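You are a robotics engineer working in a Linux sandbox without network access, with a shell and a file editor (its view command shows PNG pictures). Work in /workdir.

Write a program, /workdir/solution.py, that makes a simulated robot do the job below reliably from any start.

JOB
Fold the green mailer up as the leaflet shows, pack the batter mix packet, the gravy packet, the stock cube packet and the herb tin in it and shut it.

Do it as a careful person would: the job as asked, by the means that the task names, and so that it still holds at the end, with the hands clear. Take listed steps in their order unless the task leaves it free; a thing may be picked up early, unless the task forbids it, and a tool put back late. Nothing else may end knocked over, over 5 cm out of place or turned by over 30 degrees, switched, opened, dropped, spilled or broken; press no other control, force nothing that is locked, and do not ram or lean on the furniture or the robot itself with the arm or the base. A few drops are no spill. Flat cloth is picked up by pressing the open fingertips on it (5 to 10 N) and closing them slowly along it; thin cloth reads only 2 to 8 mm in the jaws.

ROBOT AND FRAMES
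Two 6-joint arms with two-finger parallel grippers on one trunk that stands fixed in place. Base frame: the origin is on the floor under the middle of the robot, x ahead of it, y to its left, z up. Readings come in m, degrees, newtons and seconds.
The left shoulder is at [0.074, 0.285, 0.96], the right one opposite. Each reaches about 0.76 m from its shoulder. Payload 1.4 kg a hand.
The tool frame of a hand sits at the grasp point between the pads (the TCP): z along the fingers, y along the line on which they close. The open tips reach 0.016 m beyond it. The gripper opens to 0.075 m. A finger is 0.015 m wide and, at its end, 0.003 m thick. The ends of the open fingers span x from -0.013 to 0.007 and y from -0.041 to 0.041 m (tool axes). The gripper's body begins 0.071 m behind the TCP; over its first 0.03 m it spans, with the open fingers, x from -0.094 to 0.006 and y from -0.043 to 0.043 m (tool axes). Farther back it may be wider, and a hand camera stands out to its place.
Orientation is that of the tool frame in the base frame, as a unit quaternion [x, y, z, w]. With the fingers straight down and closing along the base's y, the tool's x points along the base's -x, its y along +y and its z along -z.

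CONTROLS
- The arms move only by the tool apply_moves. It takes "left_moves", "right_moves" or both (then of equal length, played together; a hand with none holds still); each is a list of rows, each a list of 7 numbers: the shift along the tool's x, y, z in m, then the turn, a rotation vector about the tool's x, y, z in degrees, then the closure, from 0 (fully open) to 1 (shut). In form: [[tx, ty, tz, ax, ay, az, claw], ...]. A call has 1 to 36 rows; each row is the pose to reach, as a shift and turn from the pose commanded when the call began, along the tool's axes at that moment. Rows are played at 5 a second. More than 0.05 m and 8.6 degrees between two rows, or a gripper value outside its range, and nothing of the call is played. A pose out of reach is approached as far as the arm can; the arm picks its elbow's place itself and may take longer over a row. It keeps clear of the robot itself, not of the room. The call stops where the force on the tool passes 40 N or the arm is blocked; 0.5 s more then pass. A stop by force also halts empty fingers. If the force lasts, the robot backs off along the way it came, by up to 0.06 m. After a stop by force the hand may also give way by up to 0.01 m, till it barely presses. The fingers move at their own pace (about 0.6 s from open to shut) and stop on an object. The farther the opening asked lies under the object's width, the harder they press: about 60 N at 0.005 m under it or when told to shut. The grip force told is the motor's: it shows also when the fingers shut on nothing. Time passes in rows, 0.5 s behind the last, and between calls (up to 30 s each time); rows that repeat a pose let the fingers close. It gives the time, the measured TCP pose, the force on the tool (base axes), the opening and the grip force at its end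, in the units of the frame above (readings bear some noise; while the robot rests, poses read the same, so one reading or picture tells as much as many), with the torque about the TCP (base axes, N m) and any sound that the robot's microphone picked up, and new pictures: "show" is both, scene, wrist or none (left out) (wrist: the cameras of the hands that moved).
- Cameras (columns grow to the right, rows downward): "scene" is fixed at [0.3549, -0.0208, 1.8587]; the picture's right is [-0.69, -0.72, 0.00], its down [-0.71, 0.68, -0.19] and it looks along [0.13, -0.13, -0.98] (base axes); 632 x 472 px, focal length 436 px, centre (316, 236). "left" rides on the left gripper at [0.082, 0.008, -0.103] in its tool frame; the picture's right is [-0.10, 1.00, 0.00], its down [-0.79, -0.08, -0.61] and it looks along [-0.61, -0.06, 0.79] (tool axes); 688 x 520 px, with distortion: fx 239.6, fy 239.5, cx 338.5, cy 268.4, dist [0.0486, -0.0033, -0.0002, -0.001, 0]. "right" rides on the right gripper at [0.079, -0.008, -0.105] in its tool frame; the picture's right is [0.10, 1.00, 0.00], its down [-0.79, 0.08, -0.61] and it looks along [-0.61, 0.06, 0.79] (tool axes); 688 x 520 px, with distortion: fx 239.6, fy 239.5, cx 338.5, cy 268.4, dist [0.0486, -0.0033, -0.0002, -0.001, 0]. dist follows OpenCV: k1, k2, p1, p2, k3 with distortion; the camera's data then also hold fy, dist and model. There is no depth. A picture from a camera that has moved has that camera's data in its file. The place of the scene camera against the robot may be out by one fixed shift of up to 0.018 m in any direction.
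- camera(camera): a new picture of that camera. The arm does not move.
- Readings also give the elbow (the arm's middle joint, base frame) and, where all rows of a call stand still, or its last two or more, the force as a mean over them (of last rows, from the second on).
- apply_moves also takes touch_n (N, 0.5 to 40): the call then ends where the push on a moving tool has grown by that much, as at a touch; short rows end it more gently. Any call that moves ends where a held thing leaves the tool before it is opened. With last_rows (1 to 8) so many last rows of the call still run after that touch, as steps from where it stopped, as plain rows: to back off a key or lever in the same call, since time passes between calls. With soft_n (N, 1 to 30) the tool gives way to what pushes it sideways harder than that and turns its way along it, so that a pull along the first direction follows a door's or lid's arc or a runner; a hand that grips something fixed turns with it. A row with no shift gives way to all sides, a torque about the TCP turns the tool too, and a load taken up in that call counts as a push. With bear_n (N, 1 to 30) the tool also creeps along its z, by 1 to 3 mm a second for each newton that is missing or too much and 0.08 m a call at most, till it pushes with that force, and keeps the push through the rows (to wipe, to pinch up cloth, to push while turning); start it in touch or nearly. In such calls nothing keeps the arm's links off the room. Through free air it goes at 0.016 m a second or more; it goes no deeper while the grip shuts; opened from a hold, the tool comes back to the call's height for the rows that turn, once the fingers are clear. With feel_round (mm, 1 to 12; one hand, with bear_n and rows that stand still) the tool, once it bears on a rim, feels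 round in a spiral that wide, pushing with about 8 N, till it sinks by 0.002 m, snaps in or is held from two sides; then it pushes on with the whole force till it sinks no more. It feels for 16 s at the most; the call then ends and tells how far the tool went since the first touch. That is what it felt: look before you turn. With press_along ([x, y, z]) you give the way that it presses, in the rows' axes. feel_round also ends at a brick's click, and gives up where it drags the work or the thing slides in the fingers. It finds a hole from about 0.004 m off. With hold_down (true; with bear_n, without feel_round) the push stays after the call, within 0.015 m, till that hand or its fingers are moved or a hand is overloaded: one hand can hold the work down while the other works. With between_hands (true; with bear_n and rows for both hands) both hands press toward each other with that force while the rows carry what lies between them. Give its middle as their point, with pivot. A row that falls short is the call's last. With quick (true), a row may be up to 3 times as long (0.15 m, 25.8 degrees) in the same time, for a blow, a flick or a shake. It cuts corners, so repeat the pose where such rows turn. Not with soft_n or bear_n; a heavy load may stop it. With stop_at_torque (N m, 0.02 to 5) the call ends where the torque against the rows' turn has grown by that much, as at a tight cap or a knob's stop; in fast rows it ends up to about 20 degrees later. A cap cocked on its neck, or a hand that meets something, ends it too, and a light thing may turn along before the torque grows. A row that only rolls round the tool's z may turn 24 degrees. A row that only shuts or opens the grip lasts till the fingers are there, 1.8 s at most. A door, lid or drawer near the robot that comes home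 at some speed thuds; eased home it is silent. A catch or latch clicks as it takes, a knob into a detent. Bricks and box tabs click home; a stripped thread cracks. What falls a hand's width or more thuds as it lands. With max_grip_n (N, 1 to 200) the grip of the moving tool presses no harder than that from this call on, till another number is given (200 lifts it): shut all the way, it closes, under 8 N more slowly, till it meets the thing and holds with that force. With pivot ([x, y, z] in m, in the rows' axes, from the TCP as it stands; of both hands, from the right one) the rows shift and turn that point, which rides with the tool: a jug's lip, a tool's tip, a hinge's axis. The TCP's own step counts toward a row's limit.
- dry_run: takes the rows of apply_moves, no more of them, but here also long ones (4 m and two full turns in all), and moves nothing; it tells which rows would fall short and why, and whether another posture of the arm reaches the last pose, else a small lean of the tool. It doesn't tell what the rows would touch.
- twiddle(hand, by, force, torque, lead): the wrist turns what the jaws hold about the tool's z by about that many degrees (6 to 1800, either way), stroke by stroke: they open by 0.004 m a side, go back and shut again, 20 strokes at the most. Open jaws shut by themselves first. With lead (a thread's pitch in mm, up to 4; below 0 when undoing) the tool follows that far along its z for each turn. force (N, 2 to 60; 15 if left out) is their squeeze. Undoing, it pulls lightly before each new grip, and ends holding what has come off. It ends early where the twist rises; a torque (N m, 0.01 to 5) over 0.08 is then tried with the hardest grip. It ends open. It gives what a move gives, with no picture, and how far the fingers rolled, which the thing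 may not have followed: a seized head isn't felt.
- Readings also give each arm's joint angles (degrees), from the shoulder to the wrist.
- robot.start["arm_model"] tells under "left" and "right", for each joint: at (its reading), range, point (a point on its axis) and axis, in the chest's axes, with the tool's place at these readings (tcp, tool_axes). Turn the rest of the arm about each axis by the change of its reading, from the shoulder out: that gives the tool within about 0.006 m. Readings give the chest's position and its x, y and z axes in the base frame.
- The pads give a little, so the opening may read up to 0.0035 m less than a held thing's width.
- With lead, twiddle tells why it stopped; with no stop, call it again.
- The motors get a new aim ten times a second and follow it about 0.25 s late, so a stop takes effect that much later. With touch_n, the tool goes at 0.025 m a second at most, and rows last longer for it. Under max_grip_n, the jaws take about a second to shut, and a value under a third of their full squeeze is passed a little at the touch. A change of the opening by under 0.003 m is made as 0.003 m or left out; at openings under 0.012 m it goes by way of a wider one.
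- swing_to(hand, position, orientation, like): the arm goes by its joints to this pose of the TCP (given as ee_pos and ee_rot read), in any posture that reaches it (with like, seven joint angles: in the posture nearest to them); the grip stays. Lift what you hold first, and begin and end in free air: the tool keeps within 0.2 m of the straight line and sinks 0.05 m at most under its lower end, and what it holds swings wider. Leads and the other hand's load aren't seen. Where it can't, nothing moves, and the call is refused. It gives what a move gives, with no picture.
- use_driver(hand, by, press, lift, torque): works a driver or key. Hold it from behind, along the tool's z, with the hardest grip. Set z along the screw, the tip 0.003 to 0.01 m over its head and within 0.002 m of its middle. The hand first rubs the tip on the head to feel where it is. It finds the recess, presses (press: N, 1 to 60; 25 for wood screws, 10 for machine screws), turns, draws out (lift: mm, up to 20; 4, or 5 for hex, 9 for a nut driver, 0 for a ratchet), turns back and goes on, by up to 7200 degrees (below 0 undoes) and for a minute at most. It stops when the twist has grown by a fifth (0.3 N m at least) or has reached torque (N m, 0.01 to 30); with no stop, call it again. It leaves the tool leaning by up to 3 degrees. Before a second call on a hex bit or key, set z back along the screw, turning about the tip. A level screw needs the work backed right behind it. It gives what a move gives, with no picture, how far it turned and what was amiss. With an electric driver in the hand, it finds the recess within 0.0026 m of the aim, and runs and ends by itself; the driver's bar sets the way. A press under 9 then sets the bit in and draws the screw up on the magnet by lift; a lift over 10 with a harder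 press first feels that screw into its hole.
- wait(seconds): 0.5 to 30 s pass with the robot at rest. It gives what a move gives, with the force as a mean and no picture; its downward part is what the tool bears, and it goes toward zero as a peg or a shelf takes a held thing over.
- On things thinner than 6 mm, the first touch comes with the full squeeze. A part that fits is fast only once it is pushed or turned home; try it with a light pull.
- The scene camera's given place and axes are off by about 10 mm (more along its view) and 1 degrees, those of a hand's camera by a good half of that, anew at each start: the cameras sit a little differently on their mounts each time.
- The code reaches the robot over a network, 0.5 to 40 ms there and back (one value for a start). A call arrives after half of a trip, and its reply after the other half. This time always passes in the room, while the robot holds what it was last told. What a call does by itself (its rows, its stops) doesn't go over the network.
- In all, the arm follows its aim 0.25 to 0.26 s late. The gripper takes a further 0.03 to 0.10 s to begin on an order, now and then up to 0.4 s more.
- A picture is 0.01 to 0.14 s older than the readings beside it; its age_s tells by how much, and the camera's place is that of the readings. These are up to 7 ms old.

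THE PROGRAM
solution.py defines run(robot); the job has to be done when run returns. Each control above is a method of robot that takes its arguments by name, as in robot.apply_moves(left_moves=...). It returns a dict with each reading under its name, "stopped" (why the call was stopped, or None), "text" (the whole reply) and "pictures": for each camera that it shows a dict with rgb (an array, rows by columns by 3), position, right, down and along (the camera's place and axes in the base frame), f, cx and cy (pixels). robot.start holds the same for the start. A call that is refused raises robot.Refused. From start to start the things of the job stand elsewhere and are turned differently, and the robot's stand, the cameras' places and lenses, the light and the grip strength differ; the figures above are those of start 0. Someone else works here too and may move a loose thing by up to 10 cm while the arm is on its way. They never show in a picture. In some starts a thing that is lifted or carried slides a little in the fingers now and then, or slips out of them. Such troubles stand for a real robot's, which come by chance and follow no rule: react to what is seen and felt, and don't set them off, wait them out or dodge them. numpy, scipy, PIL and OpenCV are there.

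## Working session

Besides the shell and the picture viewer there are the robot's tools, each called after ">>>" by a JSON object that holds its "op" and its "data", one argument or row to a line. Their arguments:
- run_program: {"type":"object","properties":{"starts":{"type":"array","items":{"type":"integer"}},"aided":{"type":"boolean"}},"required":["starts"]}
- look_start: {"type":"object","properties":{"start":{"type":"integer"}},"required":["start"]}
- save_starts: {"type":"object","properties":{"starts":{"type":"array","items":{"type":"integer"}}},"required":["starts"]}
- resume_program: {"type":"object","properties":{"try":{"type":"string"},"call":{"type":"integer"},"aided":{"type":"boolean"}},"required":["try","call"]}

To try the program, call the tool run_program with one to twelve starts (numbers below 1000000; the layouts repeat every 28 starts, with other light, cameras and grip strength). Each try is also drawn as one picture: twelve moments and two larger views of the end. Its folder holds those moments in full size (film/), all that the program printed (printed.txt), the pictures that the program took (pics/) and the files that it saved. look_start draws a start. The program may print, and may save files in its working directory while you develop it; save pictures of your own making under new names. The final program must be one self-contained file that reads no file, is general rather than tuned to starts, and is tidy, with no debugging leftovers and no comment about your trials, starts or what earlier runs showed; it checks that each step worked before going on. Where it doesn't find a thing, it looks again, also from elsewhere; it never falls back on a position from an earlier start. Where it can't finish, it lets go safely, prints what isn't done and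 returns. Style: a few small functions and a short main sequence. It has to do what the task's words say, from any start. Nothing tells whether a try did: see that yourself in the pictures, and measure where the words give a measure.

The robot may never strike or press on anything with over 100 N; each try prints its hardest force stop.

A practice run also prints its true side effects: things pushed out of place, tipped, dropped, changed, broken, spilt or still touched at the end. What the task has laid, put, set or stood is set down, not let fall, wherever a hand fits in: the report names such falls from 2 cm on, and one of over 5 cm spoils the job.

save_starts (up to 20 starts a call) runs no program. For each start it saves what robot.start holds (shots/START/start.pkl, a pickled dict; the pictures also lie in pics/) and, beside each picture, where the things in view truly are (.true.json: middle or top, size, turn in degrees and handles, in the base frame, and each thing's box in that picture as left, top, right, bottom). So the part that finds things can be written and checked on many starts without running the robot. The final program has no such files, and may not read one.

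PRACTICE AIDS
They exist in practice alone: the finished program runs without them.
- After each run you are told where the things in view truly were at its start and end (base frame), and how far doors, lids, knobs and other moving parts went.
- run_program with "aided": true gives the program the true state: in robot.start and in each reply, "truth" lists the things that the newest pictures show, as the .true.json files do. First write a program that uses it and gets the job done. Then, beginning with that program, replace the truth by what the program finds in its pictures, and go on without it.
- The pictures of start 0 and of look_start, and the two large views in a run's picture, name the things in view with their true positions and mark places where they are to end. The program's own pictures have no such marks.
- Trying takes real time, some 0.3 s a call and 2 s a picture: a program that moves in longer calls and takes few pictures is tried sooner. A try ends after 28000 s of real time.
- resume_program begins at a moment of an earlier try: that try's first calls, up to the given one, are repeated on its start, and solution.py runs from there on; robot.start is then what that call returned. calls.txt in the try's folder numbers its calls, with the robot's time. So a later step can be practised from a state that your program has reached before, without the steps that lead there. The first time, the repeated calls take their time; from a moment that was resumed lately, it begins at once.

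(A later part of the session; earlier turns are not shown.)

```bash
cd /workdir; cat src/d_rig.py
```

```text
# ---------------------------------------------------------------- moving the arms

Aim = namedtuple('Aim', 'place rot gap force', defaults=[None] * 4)
NO_FORCE = vec(0, 0, 0)


def between(a, b, share):
    return Aim(a.place + share * (b.place - a.place), blend(a.rot, b.rot, share),
               a.gap + share * (b.gap - a.gap), a.force + share * (b.force - a.force))


def shifted(aim, shift):
    return aim._replace(place=aim.place + shift)


def rows_needed(a, b, step, turn_step, force_step):
    return int(1 + 0.999 * max(np.linalg.norm(b.place - a.place) / step,
                               np.linalg.norm(turn_between(a.rot, b.rot)) / turn_step,
                               np.linalg.norm(b.force - a.force) / force_step))


def in_rows(starts, paths, *limits):
    """Cut the arms' paths into equally many rows. What an aim leaves out stays as it was."""
    rows = [starts]
    for k in range(max(map(len, paths.values()))):
        last = rows[-1]
        aims = {arm: Aim(*(old if new is None else np.array(new, float)
                           for old, new in zip(last[arm], path[min(k, len(path) - 1)])))
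                for arm, path in paths.items()}
        count = max(rows_needed(last[arm], aims[arm], *limits) for arm in aims)
        rows += [{arm: between(last[arm], aims[arm], (n + 1) / count) for arm in aims} for n in range(count)]
    return rows[1:]


class Arm:
    """Leads a point of the tool through aims in the mailer's frame. An aim's force is what the point should exert."""

    def __init__(self, rig, hand):
        self.rig, self.hand, self.side = rig, hand, SIDE[hand]
        self.point, self.gap = FINGERTIP, min(self.opening(), FULL_GAP)
        self.start_afresh()

    def start_afresh(self):
        self.joints = self.reading()
        self.told = Aim(*read_pose(self.rig.reply, self.hand), self.gap, NO_FORCE)
        self.force, self.trend, self.trim = NO_FORCE, np.zeros(6), np.zeros(6)

    @property
    def other(self):
        return self.rig.arms[OTHER[self.hand]]

    def mirrored(self, x, y, z):
        """A place on this arm's side of the mailer."""
        return vec(self.side * x, y, z)

    def reading(self):
        return read_joints(self.rig.reply, self.hand)

    def opening(self):
        return self.rig.reply[self.hand + '_finger_gap'] * 1000

    def is_pressing(self):
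        return self.force.any()

    def errors(self, joints):
        return self.rig.tracker.joint_errors(self.hand, joints)

    def aim_at(self, joints):
        pose, axes = posture(self.hand, joints + self.errors(joints)), self.rig.axes()
        return Aim(self.rig.from_base(pose.tcp + pose.rot @ self.point), axes.T @ pose.rot, self.gap, self.force @ axes)

    def aim(self):
        return self.aim_at(self.joints)

    def felt_place(self):
        return self.aim_at(self.reading()).place

    def from_shoulder(self, place):
        """How far off a place is, and in which direction."""
        away = place - self.rig.from_base(vec(60, -300 * self.side, 0))
        return np.hypot(*away[:2]), atan(away[1], away[0])

    def plain_joints(self, aim):
        return joints_for(self.hand, self.rig.to_base(aim.place - aim.rot @ self.point), self.rig.axes() @ aim.rot)

    def joints_at(self, aim):
        return nearest_joints(self.hand, self.rig.to_base(aim.place), self.rig.axes() @ aim.rot, self.point, self.errors)

    def lead_with(self, across=0.0):
        """Lead the middle between the fingertips from now on, or a point that far toward one of them."""
        self.point = FINGERTIP + vec(0, across, 0)

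    def levers(self):
        pose = posture(self.hand, self.joints)
        return np.cross(pose.axes, pose.tcp + pose.rot @ self.point - pose.points)

    def order(self, aim):
        """The pose to ask for, so that the soft, sticky joints bring the point to the aim."""
        joints = self.joints_at(aim)
        self.trend = np.clip(self.trend + np.clip((joints - self.joints) / 0.3, -1, 1), -1, 1)
        self.joints, self.gap, self.force = joints, aim.gap, self.rig.axes() @ aim.force
        friction = vec(0.35, 0.5 + 0.09 * abs(weight_torques(self.hand, joints)[1]), 0.6, 0.7, 0.65, 0.6)
        asked = joints + friction * self.trend + self.levers() @ self.force / JOINT_STIFFNESS + self.trim
        return Aim(*posture(self.hand, np.clip(asked, JOINT_LOW, JOINT_HIGH))[:2], aim.gap, NO_FORCE)

    def catch_up(self, most):
        """Ask for more where a joint trails, up to what makes a force of `most`."""
        limit = most * np.linalg.norm(self.levers(), axis=1) / JOINT_STIFFNESS + 0.7
        self.trim = np.clip(self.trim + 0.7 * (self.joints - self.reading()), -limit, limit)

    def row(self, order):
        shift = (order.place - self.told.place) @ self.told.rot / 1000
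        return np.r_[shift, turn_between(self.told.rot, order.rot), np.clip(1 - order.gap / FULL_GAP, 0, 1)].tolist()

    def move(self, *aims, **options):
        self.rig.move({self: aims}, **options)

    def grip(self, gap, force=None, rows=6):
        """Move the fingers alone."""
        self.gap = gap
        self.rig.play([{self: self.told._replace(gap=gap)}] * rows, force)

    def stay(self):
        """Tell the arm to stay where it is, so that it is known again what it was last told."""
        read = [self.rig.reply[self.hand + name] for name in ('_ee_pos', '_ee_rot', '_joint angles')]
        self.rig.robot.swing_to(hand=self.hand, position=read[0], orientation=read[1], like=read[2])

    def crowding(self, aims, with_others=True):
        """A measure of how near the arm comes to its limits, the table and the trunk, the mailer and the other arm."""
        shape, total = self.rig.tracker.shape(), 0
        others, other_radii = arm_balls(self.other.hand, self.other.joints, self.other.gap)
        for aim in aims:
            joints = self.plain_joints(aim)
            middles, radii = arm_balls(self.hand, joints, aim.gap)
            distances = [middles[:, 2] - TABLE - 25, box_distance(middles, *TRUNK)]
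            if with_others:
                distances += [shape.distance(middles), np.min(cdist(middles, others) - other_radii, axis=1)]
            room = np.min(distances - radii, axis=1)
            total += np.sum(np.maximum(25 - room, 0) ** 2) + np.clip(5 - joint_room(joints), 0, 20) ** 2
        return total

    def route(self, places, goal):
        """Aims through the places, the tool turning on the way as its joints would."""
        way = np.cumsum([0, *np.linalg.norm(np.diff(places, axis=0), axis=1) + 1])
        change = self.joints_at(goal) - self.joints
        shares = np.union1d(np.linspace(0, 1, int(2 + max(way[-1] / 35, abs(change).max() / 12))), way / way[-1])
        return [Aim(vec(*(np.interp(share * way[-1], way, column) for column in np.transpose(places))),
                    self.aim_at(self.joints + share * change).rot, goal.gap if share > 0.3 else self.gap, NO_FORCE)
                for share in shares[1:]]

    def travel(self, goal):
        """Go through free air by the roomiest of a few ways."""
        start, end = self.aim().place, goal.place
        aside = self.mirrored(max(230, *self.side * vec(start[0], end[0])), -30, max(140, (start[2] + end[2]) / 2))
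        ways = [[], [aside], [start + 60 * UP, aside], [aside, end + 60 * UP]]
        for height in max(start[2], end[2]) + vec(0, 40, 90):
            ways.append([vec(*start[:2], height), vec(*end[:2], height)])
        routes = [self.route([start, *way, end], goal) for way in ways]
        touched = self.rig.touched
        self.move(*min(routes, key=lambda aims: self.crowding(aims) + 10 * len(aims)), step=40, turn_step=7.5, hold=2)
        self.rig.touched = touched

    def approach(self, goal):
        """Go near the work, and take a closer look from there."""
        self.travel(goal)
        self.rig.glance(self.hand)

    def withdraw(self, gap=None, shift=75 * UP):
        """Ease off, let go, and draw back."""
        self.move(Aim(force=NO_FORCE), force_step=6, hold=2)
        if gap:
            self.grip(gap, rows=3)
        self.move(shifted(self.aim(), shift), hold=0)

    def stand_back(self):
        self.lead_with()
        self.travel(WATCHING[self.hand])


WATCHING = {'left': Aim(vec(-170, -10, 170), lean(150, 10, 35), 0),
            'right': Aim(vec(200, -40, 150), lean(160, 170, 30), 0)}


class Rig:
    """The robot, and what it knows of the mailer."""

    def __init__(self, robot):
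        self.robot, self.reply = robot, robot.start
        self.tracker, self.touched, self.unsure = Tracker(), False, []
        self.spot, self.listening_to, self.clicks, self.taken = None, None, Counter(), set()
        self.arms = {hand: Arm(self, hand) for hand in SIDE}
        self.left, self.right = self.arms.values()

    def axes(self):
        return rz(self.tracker.frame()[1])

    def to_base(self, place):
        return self.tracker.frame()[0] + place @ self.axes().T

    def from_base(self, place):
        return (place - self.tracker.frame()[0]) @ self.axes()

    def local(self, aim):
        """An aim in the base frame, with its height taken from the table, as one in the mailer's frame."""
        return aim._replace(place=self.from_base(aim.place + TABLE * UP), rot=self.axes().T @ aim.rot)

    def angle(self, crease):
        return self.tracker[crease][0]

    def shape(self, changes=()):
        """The mailer in its own frame, with some of its creases at other angles."""
        return Shape({**self.tracker.angles(), **dict(changes)})

    def view(self, camera):
        return View(camera, self.robot.camera(camera=camera)['pictures'][camera], self.reply)

    def lens(self, view):
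        eye, axes = self.tracker.lens(view)[0]
        return Lens(self.from_base(eye), self.axes().T @ axes)

    def expect(self, crease, angle):
        """Take a crease to be at this angle, till the next full look has tried the others too."""
        self.tracker.assume(crease, angle, 8)
        self.unsure.append(crease)

    def glance(self, hand):
        if not self.tracker.update([self.view(hand)], [], self.touched):
            self.touched = True
            self.look()
        self.touched = False

    def look(self):
        """Fit the model to new pictures from the scene camera and from each hand that isn't pressing."""
        views = [self.view('scene')] + [self.view(hand) for hand, arm in self.arms.items() if not arm.is_pressing()]
        if not self.tracker.update(views, self.unsure, self.touched):
            raise Stopped("the pictures don't show the mailer as expected")
        self.touched, self.unsure = False, []
        return views

    def wait(self, seconds):
        self.note(self.robot.wait(seconds=seconds))

    def note(self, reply):
        self.reply = reply
        self.clicks[self.listening_to] += reply.get('heard', '').count('click')

    def send(self, orders, grip):
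        """Send rows of orders. Gives those that were left undone, and why."""
        paths = {arm: [row[arm] for row in orders] for arm in orders[0]}
        orders = in_rows({arm: arm.told for arm in paths}, paths, 48, 8.4, 1)
        while orders:
            moves = {arm.hand + '_moves': [arm.row(row[arm]) for row in orders[:36]] for arm in paths}
            self.note(self.robot.apply_moves(**moves, **{'max_grip_n': grip} if grip else {}))
            trouble = self.reply['stopped'] or ''.join(re.findall('out of reach.*', self.reply['text']))
            if trouble:
                rows = [*map(int, re.findall(r'row (\d+)', trouble)), len(orders)]
                return orders[min(rows) - 1:], trouble
            for arm in paths:
                arm.told = orders[:36][-1][arm]
            orders = orders[36:]
        return [], None

    def play(self, orders, grip=None):
        """Play rows of orders, going on after a passing hitch: card that gives in the jaws reads as a lost grip."""
        for _ in range(4):
            wanted = {arm: arm.told for arm in self.arms.values()}
            orders, trouble = self.send(orders, grip)
            if not trouble:
                return
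            if self.reply['stopped']:
                orders = [{**wanted, **row} for row in orders]
            else:
                for arm in orders[0]:
                    arm.stay()
            for arm, order in orders[0].items():
                arm.told = Aim(*read_pose(self.reply, arm.hand), order.gap, NO_FORCE)
            if 'left the tool' not in trouble and 'out of reach' not in trouble:
                break
        for arm in orders[0]:
            arm.start_afresh()
        raise Stopped(trouble)

    def move(self, paths, step=25, turn_step=5, force_step=2, hold=1, track=0, most=4, keep=False, grip=None):
        """Lead the arms along their paths. With `track`, make up for their lag after every so many rows."""
        rows = in_rows({arm: arm.aim() for arm in paths}, paths, step, turn_step, force_step)
        rows += rows[-1:] * hold
        self.touched = True
        for arm in paths:
            arm.trim = arm.trim * bool(track or keep)
        for first in range(0, len(rows), track or len(rows)):
            self.play([{arm: arm.order(aim) for arm, aim in row.items()} for row in rows[first:][:track or None]], grip)
            for arm in paths if track else ():
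                arm.catch_up(most)
```

```bash
cd /workdir; cat src/e_fold.py
```

```text
# ---------------------------------------------------------------- finding and placing the mailer

SQUARE_ON = -90.0
BEST_SPOT = vec(385, 180, TABLE)
SURVEY = (
    {'left': ((340, 370, 130), (-90, -90, 15)), 'right': ((350, -60, 130), (90, 90, 15))},
    {'left': ((330, 300, 150), (0, 0, 20)), 'right': ((330, -10, 140), (20, 60, 30))},
    {'left': ((390, 280, 120), (80, -90, 40)), 'right': ((390, 20, 120), (-40, 80, 42))},
)


def until(rig, done, action, *arguments):
    """Do something, with more effort each time, till new pictures show that it is done.

    A hand that the action leaves pressing goes on holding the mailer.
    """
    for effort in range(4):
        if done():
            return
        try:
            action(rig, *arguments, effort)
        except Stopped as stop:
            print(f'Stopped in {action.__name__}: {stop}')
            let_go(rig)
        look_it_over(rig)
    if not done():
        raise Unfinished(action.__name__.replace('_', ' ') + " didn't work")


def look_it_over(rig):
    for arm in rig.arms.values():
        if not arm.is_pressing():
            arm.stand_back()
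    rig.look()


def let_go(rig):
    for arm in rig.arms.values():
        if arm.is_pressing() or arm.crowding([arm.aim()]) > 200:
            arm.withdraw(gap=min(arm.opening() + 27, FULL_GAP) if arm.opening() > 1 else None)


def survey(rig):
    """Find the mailer, and look at it from several sides to learn the arms' errors."""
    rig.tracker.assume('place', [*BEST_SPOT[:2], SQUARE_ON], vec(20, 20, 5))
    rig.tracker.locate([View('scene', rig.reply['pictures']['scene'], rig.reply)], 260, 180)
    views = []
    for poses in SURVEY:
        for hand, (place, leaning) in poses.items():
            rig.arms[hand].travel(rig.local(Aim(vec(*place), lean(*leaning), 0)))
        views += rig.look()
    rig.spot = free_spot(rig.tracker, views)


def free_spot(tracker, views):
    """A place for the flat mailer in good reach of both arms and clear of what isn't bare table."""
    grid = np.array([(x, y, TABLE) for x in range(310, 740, 8) for y in range(-110, 420, 8)])
    votes = np.zeros(len(grid))
    for view in views:
        lens = tracker.lens(view)[0]
        seen = view.shows(lens, tracker.balls(view), grid) & (tracker.shape().distance(grid) > 10)
        columns, rows = np.int32(view.pixels(lens, grid[seen])).T
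        warmth = np.log(view.rgb[rows, columns] + 10.0) @ vec(1, 0, -1)
        if seen.any():
            votes[seen] += np.where(warmth < np.percentile(warmth, 65) - 0.22, 1, -1)
    taken = grid[votes > 0]
    spots = [BEST_SPOT + vec(x, y, 0) for x in range(-18, 1, 6) for y in range(0, 81, 8)]
    return min(spots, key=lambda spot: np.sum(Shape({}, spot, SQUARE_ON).distance(taken) < 28)
               + np.linalg.norm(spot - BEST_SPOT) / 6)


def on_spot(rig):
    origin, yaw = rig.tracker.frame()
    return np.linalg.norm(origin - rig.spot) < 16 and cos(yaw - SQUARE_ON) > cos(5)


def toward_spot(rig, share):
    """The shift and turn that take the mailer a share of the way to its spot."""
    yaw = rig.tracker.frame()[1]
    return share * rig.from_base(rig.spot), rz(share * atan(sin(SQUARE_ON - yaw), cos(SQUARE_ON - yaw)))


def reaching(arm, place):
    """Shut fingers at a place: upright near the shoulder, and leaning out farther from it."""
    distance, bearing = arm.from_shoulder(place)
    return Aim(place, lean(bearing, bearing, np.interp(distance, [420, 620], [0, 42])), 0)


def touch_down(rig, aims):
    """Lower the fingertips onto the table. Gives the heights at which the arms feel it."""
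    rig.move({arm: [shifted(aim, 14 * UP)] for arm, aim in aims.items()})
    rig.move({arm: [aim, Aim(force=-1.5 * UP)] for arm, aim in aims.items()}, step=5, track=2, most=1)
    return {arm: arm.felt_place()[2] for arm in aims}


def slide_blank(rig, effort):
    """Catch the flat blank between two fingertips in opposite notches, and slide it to its spot."""
    def at(arm, diagonal, clear, height, share=0):
        shift, rot = toward_spot(rig, share)
        return reaching(arm, shift + arm.side * rot @ vec(166 + clear, diagonal * (64 + clear), 0) + height * UP)

    arms, whole_way = rig.arms.values(), np.linspace(0, 1, 7)
    diagonal = min((-1, 1), key=lambda d: sum(arm.crowding([at(arm, d, 15, 40, share) for share in whole_way], False)
                                              for arm in arms))
    for arm in arms:
        arm.travel(at(arm, diagonal, 20, 80))
    rig.look()
    table = touch_down(rig, {arm: at(arm, diagonal, 20, 0) for arm in arms})
    rig.move({arm: [at(arm, diagonal, -effort, table[arm])._replace(force=-0.7 * UP)] for arm in arms}, step=5, hold=0)
    rig.move({arm: [at(arm, diagonal, -effort, table[arm], share) for share in whole_way] for arm in arms},
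             step=8, track=3, most=2)
    rig.move({arm: [at(arm, diagonal, 12, 4, 1)._replace(force=NO_FORCE)] for arm in arms}, step=8)
    rig.move({arm: [at(arm, diagonal, 15, 60, 1)] for arm in arms}, hold=0)
    rig.tracker.assume('place', [*rig.spot[:2], SQUARE_ON], vec(10, 10, 3))


def carry_to_spot(rig, effort):
    arm = rig.left
    grip_front(arm, 40, 3)
    held = arm.aim()
    path = [Aim(shift + rot @ held.place + 2 * UP, rot @ held.rot, force=NO_FORCE)
            for shift, rot in (toward_spot(rig, share) for share in (0, 0.5, 1))]
    arm.move(*path, step=10, turn_step=3, track=2, most=7 + effort, hold=3)
    rig.tracker.assume('place', [*rig.spot[:2], SQUARE_ON], vec(10, 10, 3))
    arm.withdraw(gap=30)


# ---------------------------------------------------------------- holding the mailer

def press_on(arm, aim, force):
    """Set the fingertips down on the card and keep pressing."""
    arm.lead_with()
    arm.approach(shifted(aim, 40 * (UP - aim.rot[:, 2])))
    arm.move(Aim(aim.place + 10 * UP), step=15, track=3)
    arm.move(aim, Aim(force=-3 * UP), step=4, track=2, most=1.5)
    arm.move(Aim(force=-force * UP), force_step=4, hold=2, keep=True)


def grip_front(arm, x, force):
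    """Take the front wall by its top, hold it upright and press it down."""
    def at(angle):
        outward = 90 + 90 * arm.side
        return Aim(arm.rig.shape({'front': angle}).point('front', arm.side * x, -106.5),
                   rx(90 - angle) @ lean(outward, outward, 31))

    arm.lead_with()
    arm.approach(shifted(at(arm.rig.angle('front')), 75 * UP)._replace(gap=38))
    arm.move(at(arm.rig.angle('front')), step=15, track=3)
    arm.grip(0, 50)
    arm.move(at(89)._replace(force=-force * UP), force_step=3)


def hold_floor(rig, place, rot):
    if not rig.right.is_pressing():
        press_on(rig.right, Aim(vec(*place, CARD), rot, 0), 19)


def tip_up(arm, pivot, angle):
    """Lift the gripped front wall, so that the mailer tips about a line across it. Gives the aim that sets it down."""
    held, line = arm.aim(), vec(0, pivot, 0)
    arm.move(Aim(force=NO_FORCE), Aim(line + rx(-angle) @ (held.place - line), rx(-angle) @ held.rot),
             step=12, force_step=5, track=4, hold=2)
    return held


# ---------------------------------------------------------------- the front and back walls

def expect_wall(rig, wall):
    """Folding a wall far over bends its ears back."""
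    rig.expect(wall, 89)
    for hand in SIDE:
        rig.expect(f'{hand} {wall} ear', -28)


def hold_floor_for_front(rig):
    hold_floor(rig, (22, 33), lean(105, 178, 42))


def lift_front_edge(rig, effort):
    """Press on the flat wall's edge and draw it up by friction, while the other hand holds against that."""
    def lifting(angle):
        push = np.interp(angle, [25, 45, 66], [17.5 + 0.7 * effort, 11, 8])
        return Aim(edge + 61.5 * vec(0, 1 - cos(angle), sin(angle)),
                   force=vec(0, push, np.interp(angle, [0, 12, 66], [0, 2, -4])))

    def with_counter(aims):
        return {arm: aims, rig.right: [Aim(force=holding - aim.force[1] * vec(0, 0.68, 0.05)) for aim in aims]}

    hold_floor_for_front(rig)
    arm, holding = rig.left, rig.right.aim().force
    arm.lead_with(-FULL_GAP / 2)
    arm.approach(Aim(vec(-30, -140, 70), lean(0, 90, 8), FULL_GAP))
    edge = vec(-30, -128, touch_down(rig, {arm: Aim(vec(-30, -140, 0))})[arm])
    rig.expect('front', 25)
    rig.move(with_counter([Aim(edge, force=vec(0, 3, -1.5)), lifting(0)]), step=4, hold=0)
    rig.move(with_counter([*map(lifting, np.linspace(6, 55, 8))]), step=4, force_step=3, hold=5)
    rig.move(with_counter([Aim(lifting(55).place - vec(0, 15, 20), force=NO_FORCE),
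                           Aim(edge + vec(0, -18, 35), force=NO_FORCE)]), step=10, force_step=5, hold=0)
    arm.move(Aim(edge + vec(0, -10, 80)), hold=0)


def raise_front(rig, effort):
    """Get a finger under the lifted edge and push the wall far past upright, as it springs back."""
    def at(angle, clear=0.0):
        rot = lean(0, 45, np.interp(angle, [45, 135], [6, 25]))
        if angle > 85:
            return Aim(vec(-30, -66.5 - 54 * cos(angle - 2), 1.5 + 54 * sin(angle - 2)), rot, FULL_GAP, NO_FORCE)
        edge = vec(-30, -67.5 - clear - 65 * cos(angle), 1.5 + 65 * sin(angle))
        return Aim(edge + 12 * rot[:, 2], rot, FULL_GAP, NO_FORCE)

    def pushing(angle):
        way = angle + np.interp(angle, [15, 70], [45, 0])
        return at(angle)._replace(force=np.interp(angle, [30, 60, 100, 150], [8, 4, 3, 6]) * vec(0, sin(way), cos(way)))

    until(rig, lambda: rig.angle('front') > 16, lift_front_edge)
    arm = rig.left
    hold_floor_for_front(rig)
    arm.lead_with(-FULL_GAP / 2)
    arm.approach(shifted(at(rig.angle('front'), 10), 55 * UP))
    start = min(rig.angle('front'), 85)
    arm.move(at(start, 10), step=12, track=3)
    arm.move(at(start)._replace(force=vec(0, 6, 0)), step=5)
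    expect_wall(rig, 'front')
    arm.move(*map(pushing, np.linspace(start + 5, 151 + 2 * effort, 16)), step=10, track=2, most=5, hold=3)
    rig.wait(3)
    arm.move(*map(at, (130, 100, 85, 70)), Aim(at(70, 5).place + 50 * UP), step=15, force_step=4, hold=0)
    rig.right.withdraw()


def pinch_up_wing(rig, effort):
    """Stand one finger behind the flat left wing's crease, and prise its edge up with the other."""
    def tipped(angle):
        return turn([0, angle, 0]) @ lean(90, 90, 20)

    arm, press, squeeze = rig.left, 16 + 3 * effort, 11 + 2 * effort
    arm.lead_with(FULL_GAP / 2)
    arm.approach(Aim(vec(-161, 208, 60), tipped(-2), FULL_GAP))
    touch_down(rig, {arm: Aim(vec(-161, 208, 0))})
    arm.lead_with(-20)
    arm.move(Aim(force=-press * UP), force_step=4)
    arm.grip(0, squeeze)
    arm.lead_with(-arm.opening() / 2)
    arm.move(Aim(force=vec(0.35 * squeeze, 0, -press)), Aim(rot=tipped(48)), turn_step=2.5)
    rig.expect('left wing', 20)
    arm.grip(FULL_GAP, rows=3)
    start = arm.aim().place
    arm.move(Aim(force=NO_FORCE), Aim(start + vec(-10, 0, 30), tipped(22)), Aim(start + 70 * UP, tipped(0)),
             force_step=5, hold=0)


def hold_floor_for_back(rig):
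    hold_floor(rig, (85, -25), lean(200, 178, 28))


def lift_lid(rig, effort):
    """Slip a finger under the lifted wing and swing the lid up once, so that it stays off the table."""
    def at(angle):
        bearing = np.interp(angle, [10, 50], [40, 15])
        return Aim(vec(-105, 66.5 + 145 * cos(angle), 3 + 145 * sin(angle)), lean(90 + bearing, bearing, 64))

    until(rig, lambda: rig.angle('left wing') > 14, pinch_up_wing)
    arm, rot = rig.left, at(0).rot
    hold_floor_for_back(rig)
    arm.lead_with(-np.sign(rot[2, 1]) * FULL_GAP / 2)
    arm.approach(Aim(vec(-165, 170, 70), rot, FULL_GAP))
    arm.move(Aim(vec(-165, 170, 22)))
    arm.move(Aim(vec(-160, 175, 4)), step=5, track=2, most=2)
    arm.move(Aim(vec(-108, 212, 4)), step=8, track=3, most=2)
    rig.expect('back', 25)
    arm.move(*map(at, range(6, 67 + 6 * effort, 6)), step=16, track=3)
    rig.wait(3)
    arm.move(at(50), at(35), at(20), Aim(at(20).place + vec(-80, -20, 0)), hold=0)


def raise_back(rig, effort):
    """Reach under the lid and push it over toward the front wall, then press the back wall itself down."""
    def at(angle, x=-78, lever=120):
        bearing = np.interp(angle, [20, 60, 120], [25, 10, 0])
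        return Aim(vec(x, 66.5 + lever * cos(angle), 3 + lever * sin(angle)),
                   lean(90 + bearing, bearing, np.interp(angle, [90, 130, 145], [58, 48, 28])), 0, NO_FORCE)

    def swing(start, end, **options):
        arm.move(*map(at, np.linspace(start, end, 9)[1:]), **options)

    until(rig, lambda: rig.angle('back') > 16, lift_lid)
    arm, start = rig.left, max(rig.angle('back') - 18, 6)
    hold_floor_for_back(rig)
    arm.approach(shifted(at(start, -180), 35 * UP))
    arm.move(at(start, -175), at(start), step=18, track=3)
    rig.expect('back', 60)
    swing(start, 103, step=18, track=3, hold=12)
    swing(103, 45)
    rig.right.withdraw()
    hold_floor(rig, (160, -25), lean(100, 180, 34))
    swing(45, 134, step=18, track=3)
    expect_wall(rig, 'back')
    arm.move(at(136, -55, 85), at(138, -35, 54), at(151 + 2 * effort, -35, 54)._replace(force=vec(0, -4, -10)),
             step=8, turn_step=6, track=2, most=5, hold=3)
    rig.wait(3)
    arm.move(at(130, -45, 60), at(100, -60, 80), at(75, -78, 100), Aim(at(72, -190).place + 20 * UP, lean(115, 25, 50)),
             force_step=4, hold=0)
    rig.right.withdraw()


# ---------------------------------------------------------------- ears and wings

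FLAPS = {   # where a finger pushes each flap, and how the tool leans at first and at last
    'left front ear': ((-149, -90.5), lean(170, 0, 10), lean(170, 0, 10)),
    'right front ear': ((149, -90.5), lean(180, 180, 30), lean(180, 180, 30)),
    'left back ear': ((-149, 88), lean(110, 15, 42), lean(160, 90, 40)),
    'right back ear': ((149, 88), lean(90, 180, 42), lean(48, 115, 39)),
    'left wing': ((-136, 195), lean(110, 15, 38), lean(140, 80, 42)),
    'right wing': ((136, 195), lean(90, 180, 42), lean(55, 115, 42)),
}


def fold_flap(arm, name, effort):
    """Push a flap round its crease, far enough to spring back to a right angle."""
    rig, (spot, first_lean, last_lean) = arm.rig, FLAPS[name]

    def at(angle, clear=5):
        giving = {'lid': np.interp(angle, [0, 25, 90, 155], [0, 6, 0, -18])} if 'wing' in name else {}
        shape = rig.shape({name: angle, **giving})
        place, crease = shape.point(name, *spot, -clear), shape.hinges[CREASES.index(name)][1]
        return Aim(place + crease * max(24 - place[2], 0) / crease[2],
                   blend(first_lean, last_lean, np.clip((angle - 25) / 115, 0, 1)), 0)

    start, top = rig.angle(name) - 18, (158 if 'wing' in name else 151) + 3 * effort
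    arm.approach(shifted(at(start, 20), -70 * first_lean[:, 2]))
    arm.move(at(start, 20), step=20, hold=0)
    rig.expect(name, 90)
    arm.move(*map(at, np.linspace(start + 10, top, 12)), step=13, turn_step=8, track=2, hold=2)
    rig.wait(3)
    arm.move(*map(at, range(133, 84, -16)), step=20, turn_step=8, hold=0)
    arm.move(shifted(arm.aim(), 25 * UP - 55 * arm.aim().rot[:, 2]), hold=0)


def fold_flaps(rig, arm, names, effort):
    grip_front(arm.other, 80 if arm.side > 0 else 74, 9)
    for name in names:
        if rig.angle(name) < 78:
            fold_flap(arm, name, effort)
    arm.other.withdraw(gap=30)


def fold_on_both_sides(rig, *flaps):
    for arm in (rig.right, rig.left):
        names = [f'{arm.hand} {flap}' for flap in flaps]
        until(rig, lambda: on_spot(rig), carry_to_spot)
        until(rig, lambda: min(map(rig.angle, names)) >= 78, fold_flaps, arm, names)


# ---------------------------------------------------------------- the side walls

WALL_LEAN = 24


def straighten_back(rig, effort):
    """Push the sagging back wall upright by the lid's wing, so that its ears lie down on the floor."""
    def at(angle, clear):
        return Aim(rig.shape({'back': angle}).point('right wing', 130, 178, -clear), rot, 0)

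    arm, rot, start = rig.right, lean(90, 170, 42), rig.angle('back')
    arm.approach(shifted(at(start, 22), vec(60, -10, 30)))
    arm.move(at(start, 22), step=15, hold=0)
    rig.expect('back', 87)
    arm.move(at(95 + 3 * effort, 6), step=10, track=2, hold=3)
    arm.move(at(85, 12), shifted(at(85, 12), vec(70, 0, 20)), hold=0)


def hold_for_side(arm):
    if not arm.other.is_pressing():
        grip_front(arm.other, 45, 14)


SIDE_ROLLING = (   # the angles of the outer wall, top and inner wall; the jaws' tilt and gap; the force
    (30, 10, 8, 42, 0, 2), (45, 12, 9, 33, 0, 2), (60, 14, 9, 27, 15, 2.5), (75, 15, 10, 24, 30, 2.5),
    (90, 18, 10, 25, 42, 4), (90, 35, 10, 24, 54, 5), (90, 52, 10, 24, 59, 4), (90, 70, 10, 20, 64, 4),
    (90, 86, 10, 18, 66, 4), (90, 100, 10, 15, 66, 4), (90, 100, 25, 12, 63, 3), (90, 96, 42, 8, 58, 3),
    (90, 92, 60, 4, 46, 3))
SIDE_ROLLING_AGAIN = ((70, 65, 55, 33, 68, 2), (90, 85, 55, 16, 62, 3), (90, 100, 58, 8, 55, 3), (90, 92, 62, 4, 46, 3))


def pushing_side(arm, outer, top, inner, tilt, gap=0, force=0):
    """The jaws across a side wall, one finger pushing on its inner wall, the hand leaning clear of the lid."""
    shape, panel = Shape(side_folded(arm.hand, outer, top, inner)), arm.hand + ' inner'
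    rot = rx(np.interp(outer, [30, 75], [0, WALL_LEAN])) @ lean(90, 90 + 90 * arm.side, tilt)
    place = shape.point(panel, arm.side * 222, np.interp(outer, [30, 75], [-35, -12]), -2)
    return Aim(place - arm.side * gap / 2 * rot[:, 1], rot, gap, force * shape.inward(panel))


def expect_side(arm, *angles):
    for crease, angle in side_folded(arm.hand, *angles).items():
        arm.rig.tracker.assume(crease, angle, 4)
    arm.rig.unsure.append(arm.hand + ' outer')


def crease_side(rig, arm, effort):
    """Tip the mailer to get a finger under its flat side, and raise that part of the way."""
    under = pushing_side(arm, 4.5, 0, 0, 50)
    hold_for_side(arm)
    arm.approach(shifted(under, arm.mirrored(45, 0, 55)))
    arm.move(shifted(under, arm.mirrored(40, 0, 2)), step=15, track=3)
    held = tip_up(arm.other, 66.5, 19 + 2 * effort)
    arm.move(shifted(under, arm.mirrored(-4 * effort, 0, 0)), step=10, track=3, most=2)
    expect_side(arm, 38, 1, 1)
    rig.move({arm: [pushing_side(arm, 10, 4, 3, 50, 0, 2)], arm.other: [held]}, step=8, force_step=3)
    arm.move(*(pushing_side(arm, *row) for row in SIDE_ROLLING[:4]), step=10, turn_step=8, track=3, hold=4)
    arm.move(pushing_side(arm, 45, 0, 0, 35), Aim(arm.mirrored(250, -30, 85)), Aim(arm.mirrored(250, -30, 130)),
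             step=20, turn_step=8, force_step=4, hold=0)


def roll_side(rig, arm):
    """Push the side up by its inner wall, and bend that over the ears between the open jaws."""
    outer, top, inner = map(rig.angle, side_folded(arm.hand, 0, 0, 0))
    if top + inner < 40:
        rows, away = [(np.clip(outer - 14, 4.5, 28), 0, 0, 44), *SIDE_ROLLING], arm.mirrored(40, 0, 5)
    else:
        rows, away = [(outer - 5, top, inner, 45, FULL_GAP), *SIDE_ROLLING_AGAIN], arm.mirrored(30, 0, 30)
    path = [pushing_side(arm, *row) for row in rows]
    arm.approach(shifted(path[0], away + arm.mirrored(15, 0, 50)))
    arm.move(shifted(path[0], away), grip=15, hold=0)
    expect_side(arm, 50, 55, 50)
    arm.move(*path, step=10, turn_step=8, track=2, hold=0)


def astride_wall(arm, height, tilt, gap):
    return Aim(arm.mirrored(103, -10, height), rx(WALL_LEAN) @ lean(90, 90 + 90 * arm.side, tilt), gap, NO_FORCE)


def squeeze_side(arm):
    """Squeeze the doubled wall, rocking the jaws to ease its tabs over the floor. Tells whether it stays closed."""
    arm.move(astride_wall(arm, 28, -4, 32), step=4)
    for squeeze in (25, 25, 35, 45) if arm.felt_place()[2] < 48 else ():
        arm.grip(0, squeeze, rows=4)
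        arm.move(astride_wall(arm, 30, 11, 0), astride_wall(arm, 30, -8, 0), turn_step=2.5, hold=2)
        arm.grip(arm.opening() + 7, rows=3)
        arm.move(astride_wall(arm, 36, -1, arm.gap), step=10, track=2)
        arm.grip(0, 8)
        if arm.opening() < 11.5:
            return arm.opening() > 6.5
    return False


def press_side_home(rig, arm):
    top = Aim(arm.mirrored(102, -5, 70), lean(180, 90 + 90 * arm.side, 20), 38)
    press_on(arm, top, 16)
    arm.withdraw()


def flatten_left_wing(rig, effort):
    """Bend the wing that lifted the lid back out of the side wall's way."""
    arm, rot = rig.left, lean(160, 75, 40)
    hold_for_side(arm)
    arm.approach(Aim(vec(-150, 0, 165), rot, 0))
    rig.expect('left wing', 0)
    arm.move(Aim(vec(-138, 30, 148)), Aim(vec(-138, 100 + 5 * effort, 148)), step=12, track=3)
    rig.wait(2)
    arm.move(Aim(vec(-140, 40, 150)), Aim(vec(-170, 0, 165)), hold=0)


def fold_side(rig, arm, effort):
    rig.listening_to = arm.hand
    if rig.angle(arm.hand + ' outer') > 82:
        return press_side_home(rig, arm)
    if arm is rig.left:
        until(rig, lambda: rig.angle('left wing') < 7, flatten_left_wing)
    until(rig, lambda: rig.shape().point(arm.hand + ' inner', arm.side * 243, 0)[2] > 45, crease_side, arm)
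    hold_for_side(arm)
    if arm is rig.right:
        until(rig, lambda: rig.angle('back') > 82, straighten_back)
    roll_side(rig, arm)
    if squeeze_side(arm):
        expect_side(arm, 90, 81, 98)
        if rig.clicks[arm.hand] < 2:
            arm.move(astride_wall(arm, 16, -5, 0), astride_wall(arm, 30, -1, 0), step=2)
        arm.withdraw(gap=38)
    else:
        arm.withdraw(FULL_GAP, arm.mirrored(50, 0, 75))


def side_is_home(rig, hand):
    return rig.angle(hand + ' outer') > 82 and rig.clicks[hand] >= 2


def fold_side_walls(rig):
    for arm in (rig.right, rig.left):
        until(rig, lambda: on_spot(rig), carry_to_spot)
        until(rig, lambda: side_is_home(rig, arm.hand), fold_side, arm)
        let_go(rig)
        look_it_over(rig)


# ---------------------------------------------------------------- the tuck flap and the lid

OVER_LID = lean(180, 0, 15)


def hold_right_wall(rig):
    press_on(rig.right, Aim(vec(105, 25, 68), lean(90, 175, 35), 0), 18)


def crease_tuck(rig, effort):
    """Take the tuck flap by its faces and twist it forward."""
    def at(angle, gap=0, press=4):
        lid = np.interp(angle, [40, 80], [0, -6])
        shape = Shape({'back': 90, 'lid': lid, 'tuck': angle - lid})
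        return Aim(shape.point('tuck', 10, 274.7), rx(angle) @ OVER_LID, gap, -press * UP)

    arm = rig.left
    hold_right_wall(rig)
    astride = at(8, 52, 0)
    arm.approach(shifted(astride, vec(-140, 0, 45)))
    arm.move(Aim(astride.place + vec(-70, 0, 15)), astride, step=16, track=3)
    arm.grip(0, 40)
    rig.expect('tuck', 46)
    arm.move(*map(at, np.linspace(18, 80 + 3 * effort, 6)), step=12, turn_step=6, track=3, hold=3)
    rig.wait(2)
    arm.move(at(55, 0, 0), turn_step=8, force_step=4)
    arm.withdraw(30, -65 * arm.aim().rot[:, 2])
    rig.right.withdraw()


def swing_lid_shut(rig, effort):
    """Fold the tuck flap under with one finger, carry the lid down with both in the jaws, and press it home."""
    def folding(angle, force=0.0, clear=3):
        shape = Shape({'back': 90, 'lid': np.interp(angle, [50, 85, 140], [upright, 3, 0]), 'tuck': angle})
        place = shape.point('tuck', 25, np.interp(angle, [50, 90], [292, 298.7]), -clear) + rx(5) @ vec(0, 32, 0)
        return Aim(place, rx(5) @ OVER_LID, 64, force * (shape.inward('tuck') - UP / 3))

    def carrying(angle, tilt, gap, force, inward=0):
        shape = Shape({'back': 90.5, 'lid': angle})
        return Aim(shape.point('lid', 25, 224.7, -2) - rx(tilt) @ vec(0, gap / 2, 0), rx(tilt) @ OVER_LID, gap,
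                   force * shape.inward('lid') - inward * rx(angle) @ UP)

    until(rig, lambda: rig.angle('tuck') > 35, crease_tuck)
    arm, start, upright = rig.left, rig.angle('tuck'), rig.angle('back') + rig.angle('lid') - 90
    hold_right_wall(rig)
    arm.approach(shifted(folding(start, 0, 22), 15 * UP))
    arm.move(folding(start, 0, 22), folding(start), step=10, track=3)
    rig.expect('lid', 90)
    rig.expect('tuck', 90)
    arm.move(*(folding(angle, np.interp(angle, [55, 90], [0, 5])) for angle in np.linspace(start + 20, 140, 6)),
             step=8, track=2)
    arm.move(carrying(2, 4, 38, 2, 5), step=4, hold=0, grip=40)
    arm.move(*(carrying(angle, max(4, angle - 28), 38, 3.5, 3) for angle in np.linspace(10, 62, 7)), step=12, hold=0)
    arm.move(carrying(74, 40, 38, 4, 2), carrying(78, 20, 40, 4), carrying(81, 0, 44, 4), carrying(83, -8, 60, 4),
             step=4, hold=0)
    arm.move(carrying(88, -4, 75, 6), carrying(90, 0, 75, 12), step=5, force_step=3, hold=3)
    arm.withdraw()
    rig.right.withdraw()


def shut_lid(rig):
    until(rig, lambda: rig.angle('back') + rig.angle('lid') > 170, swing_lid_shut)
```

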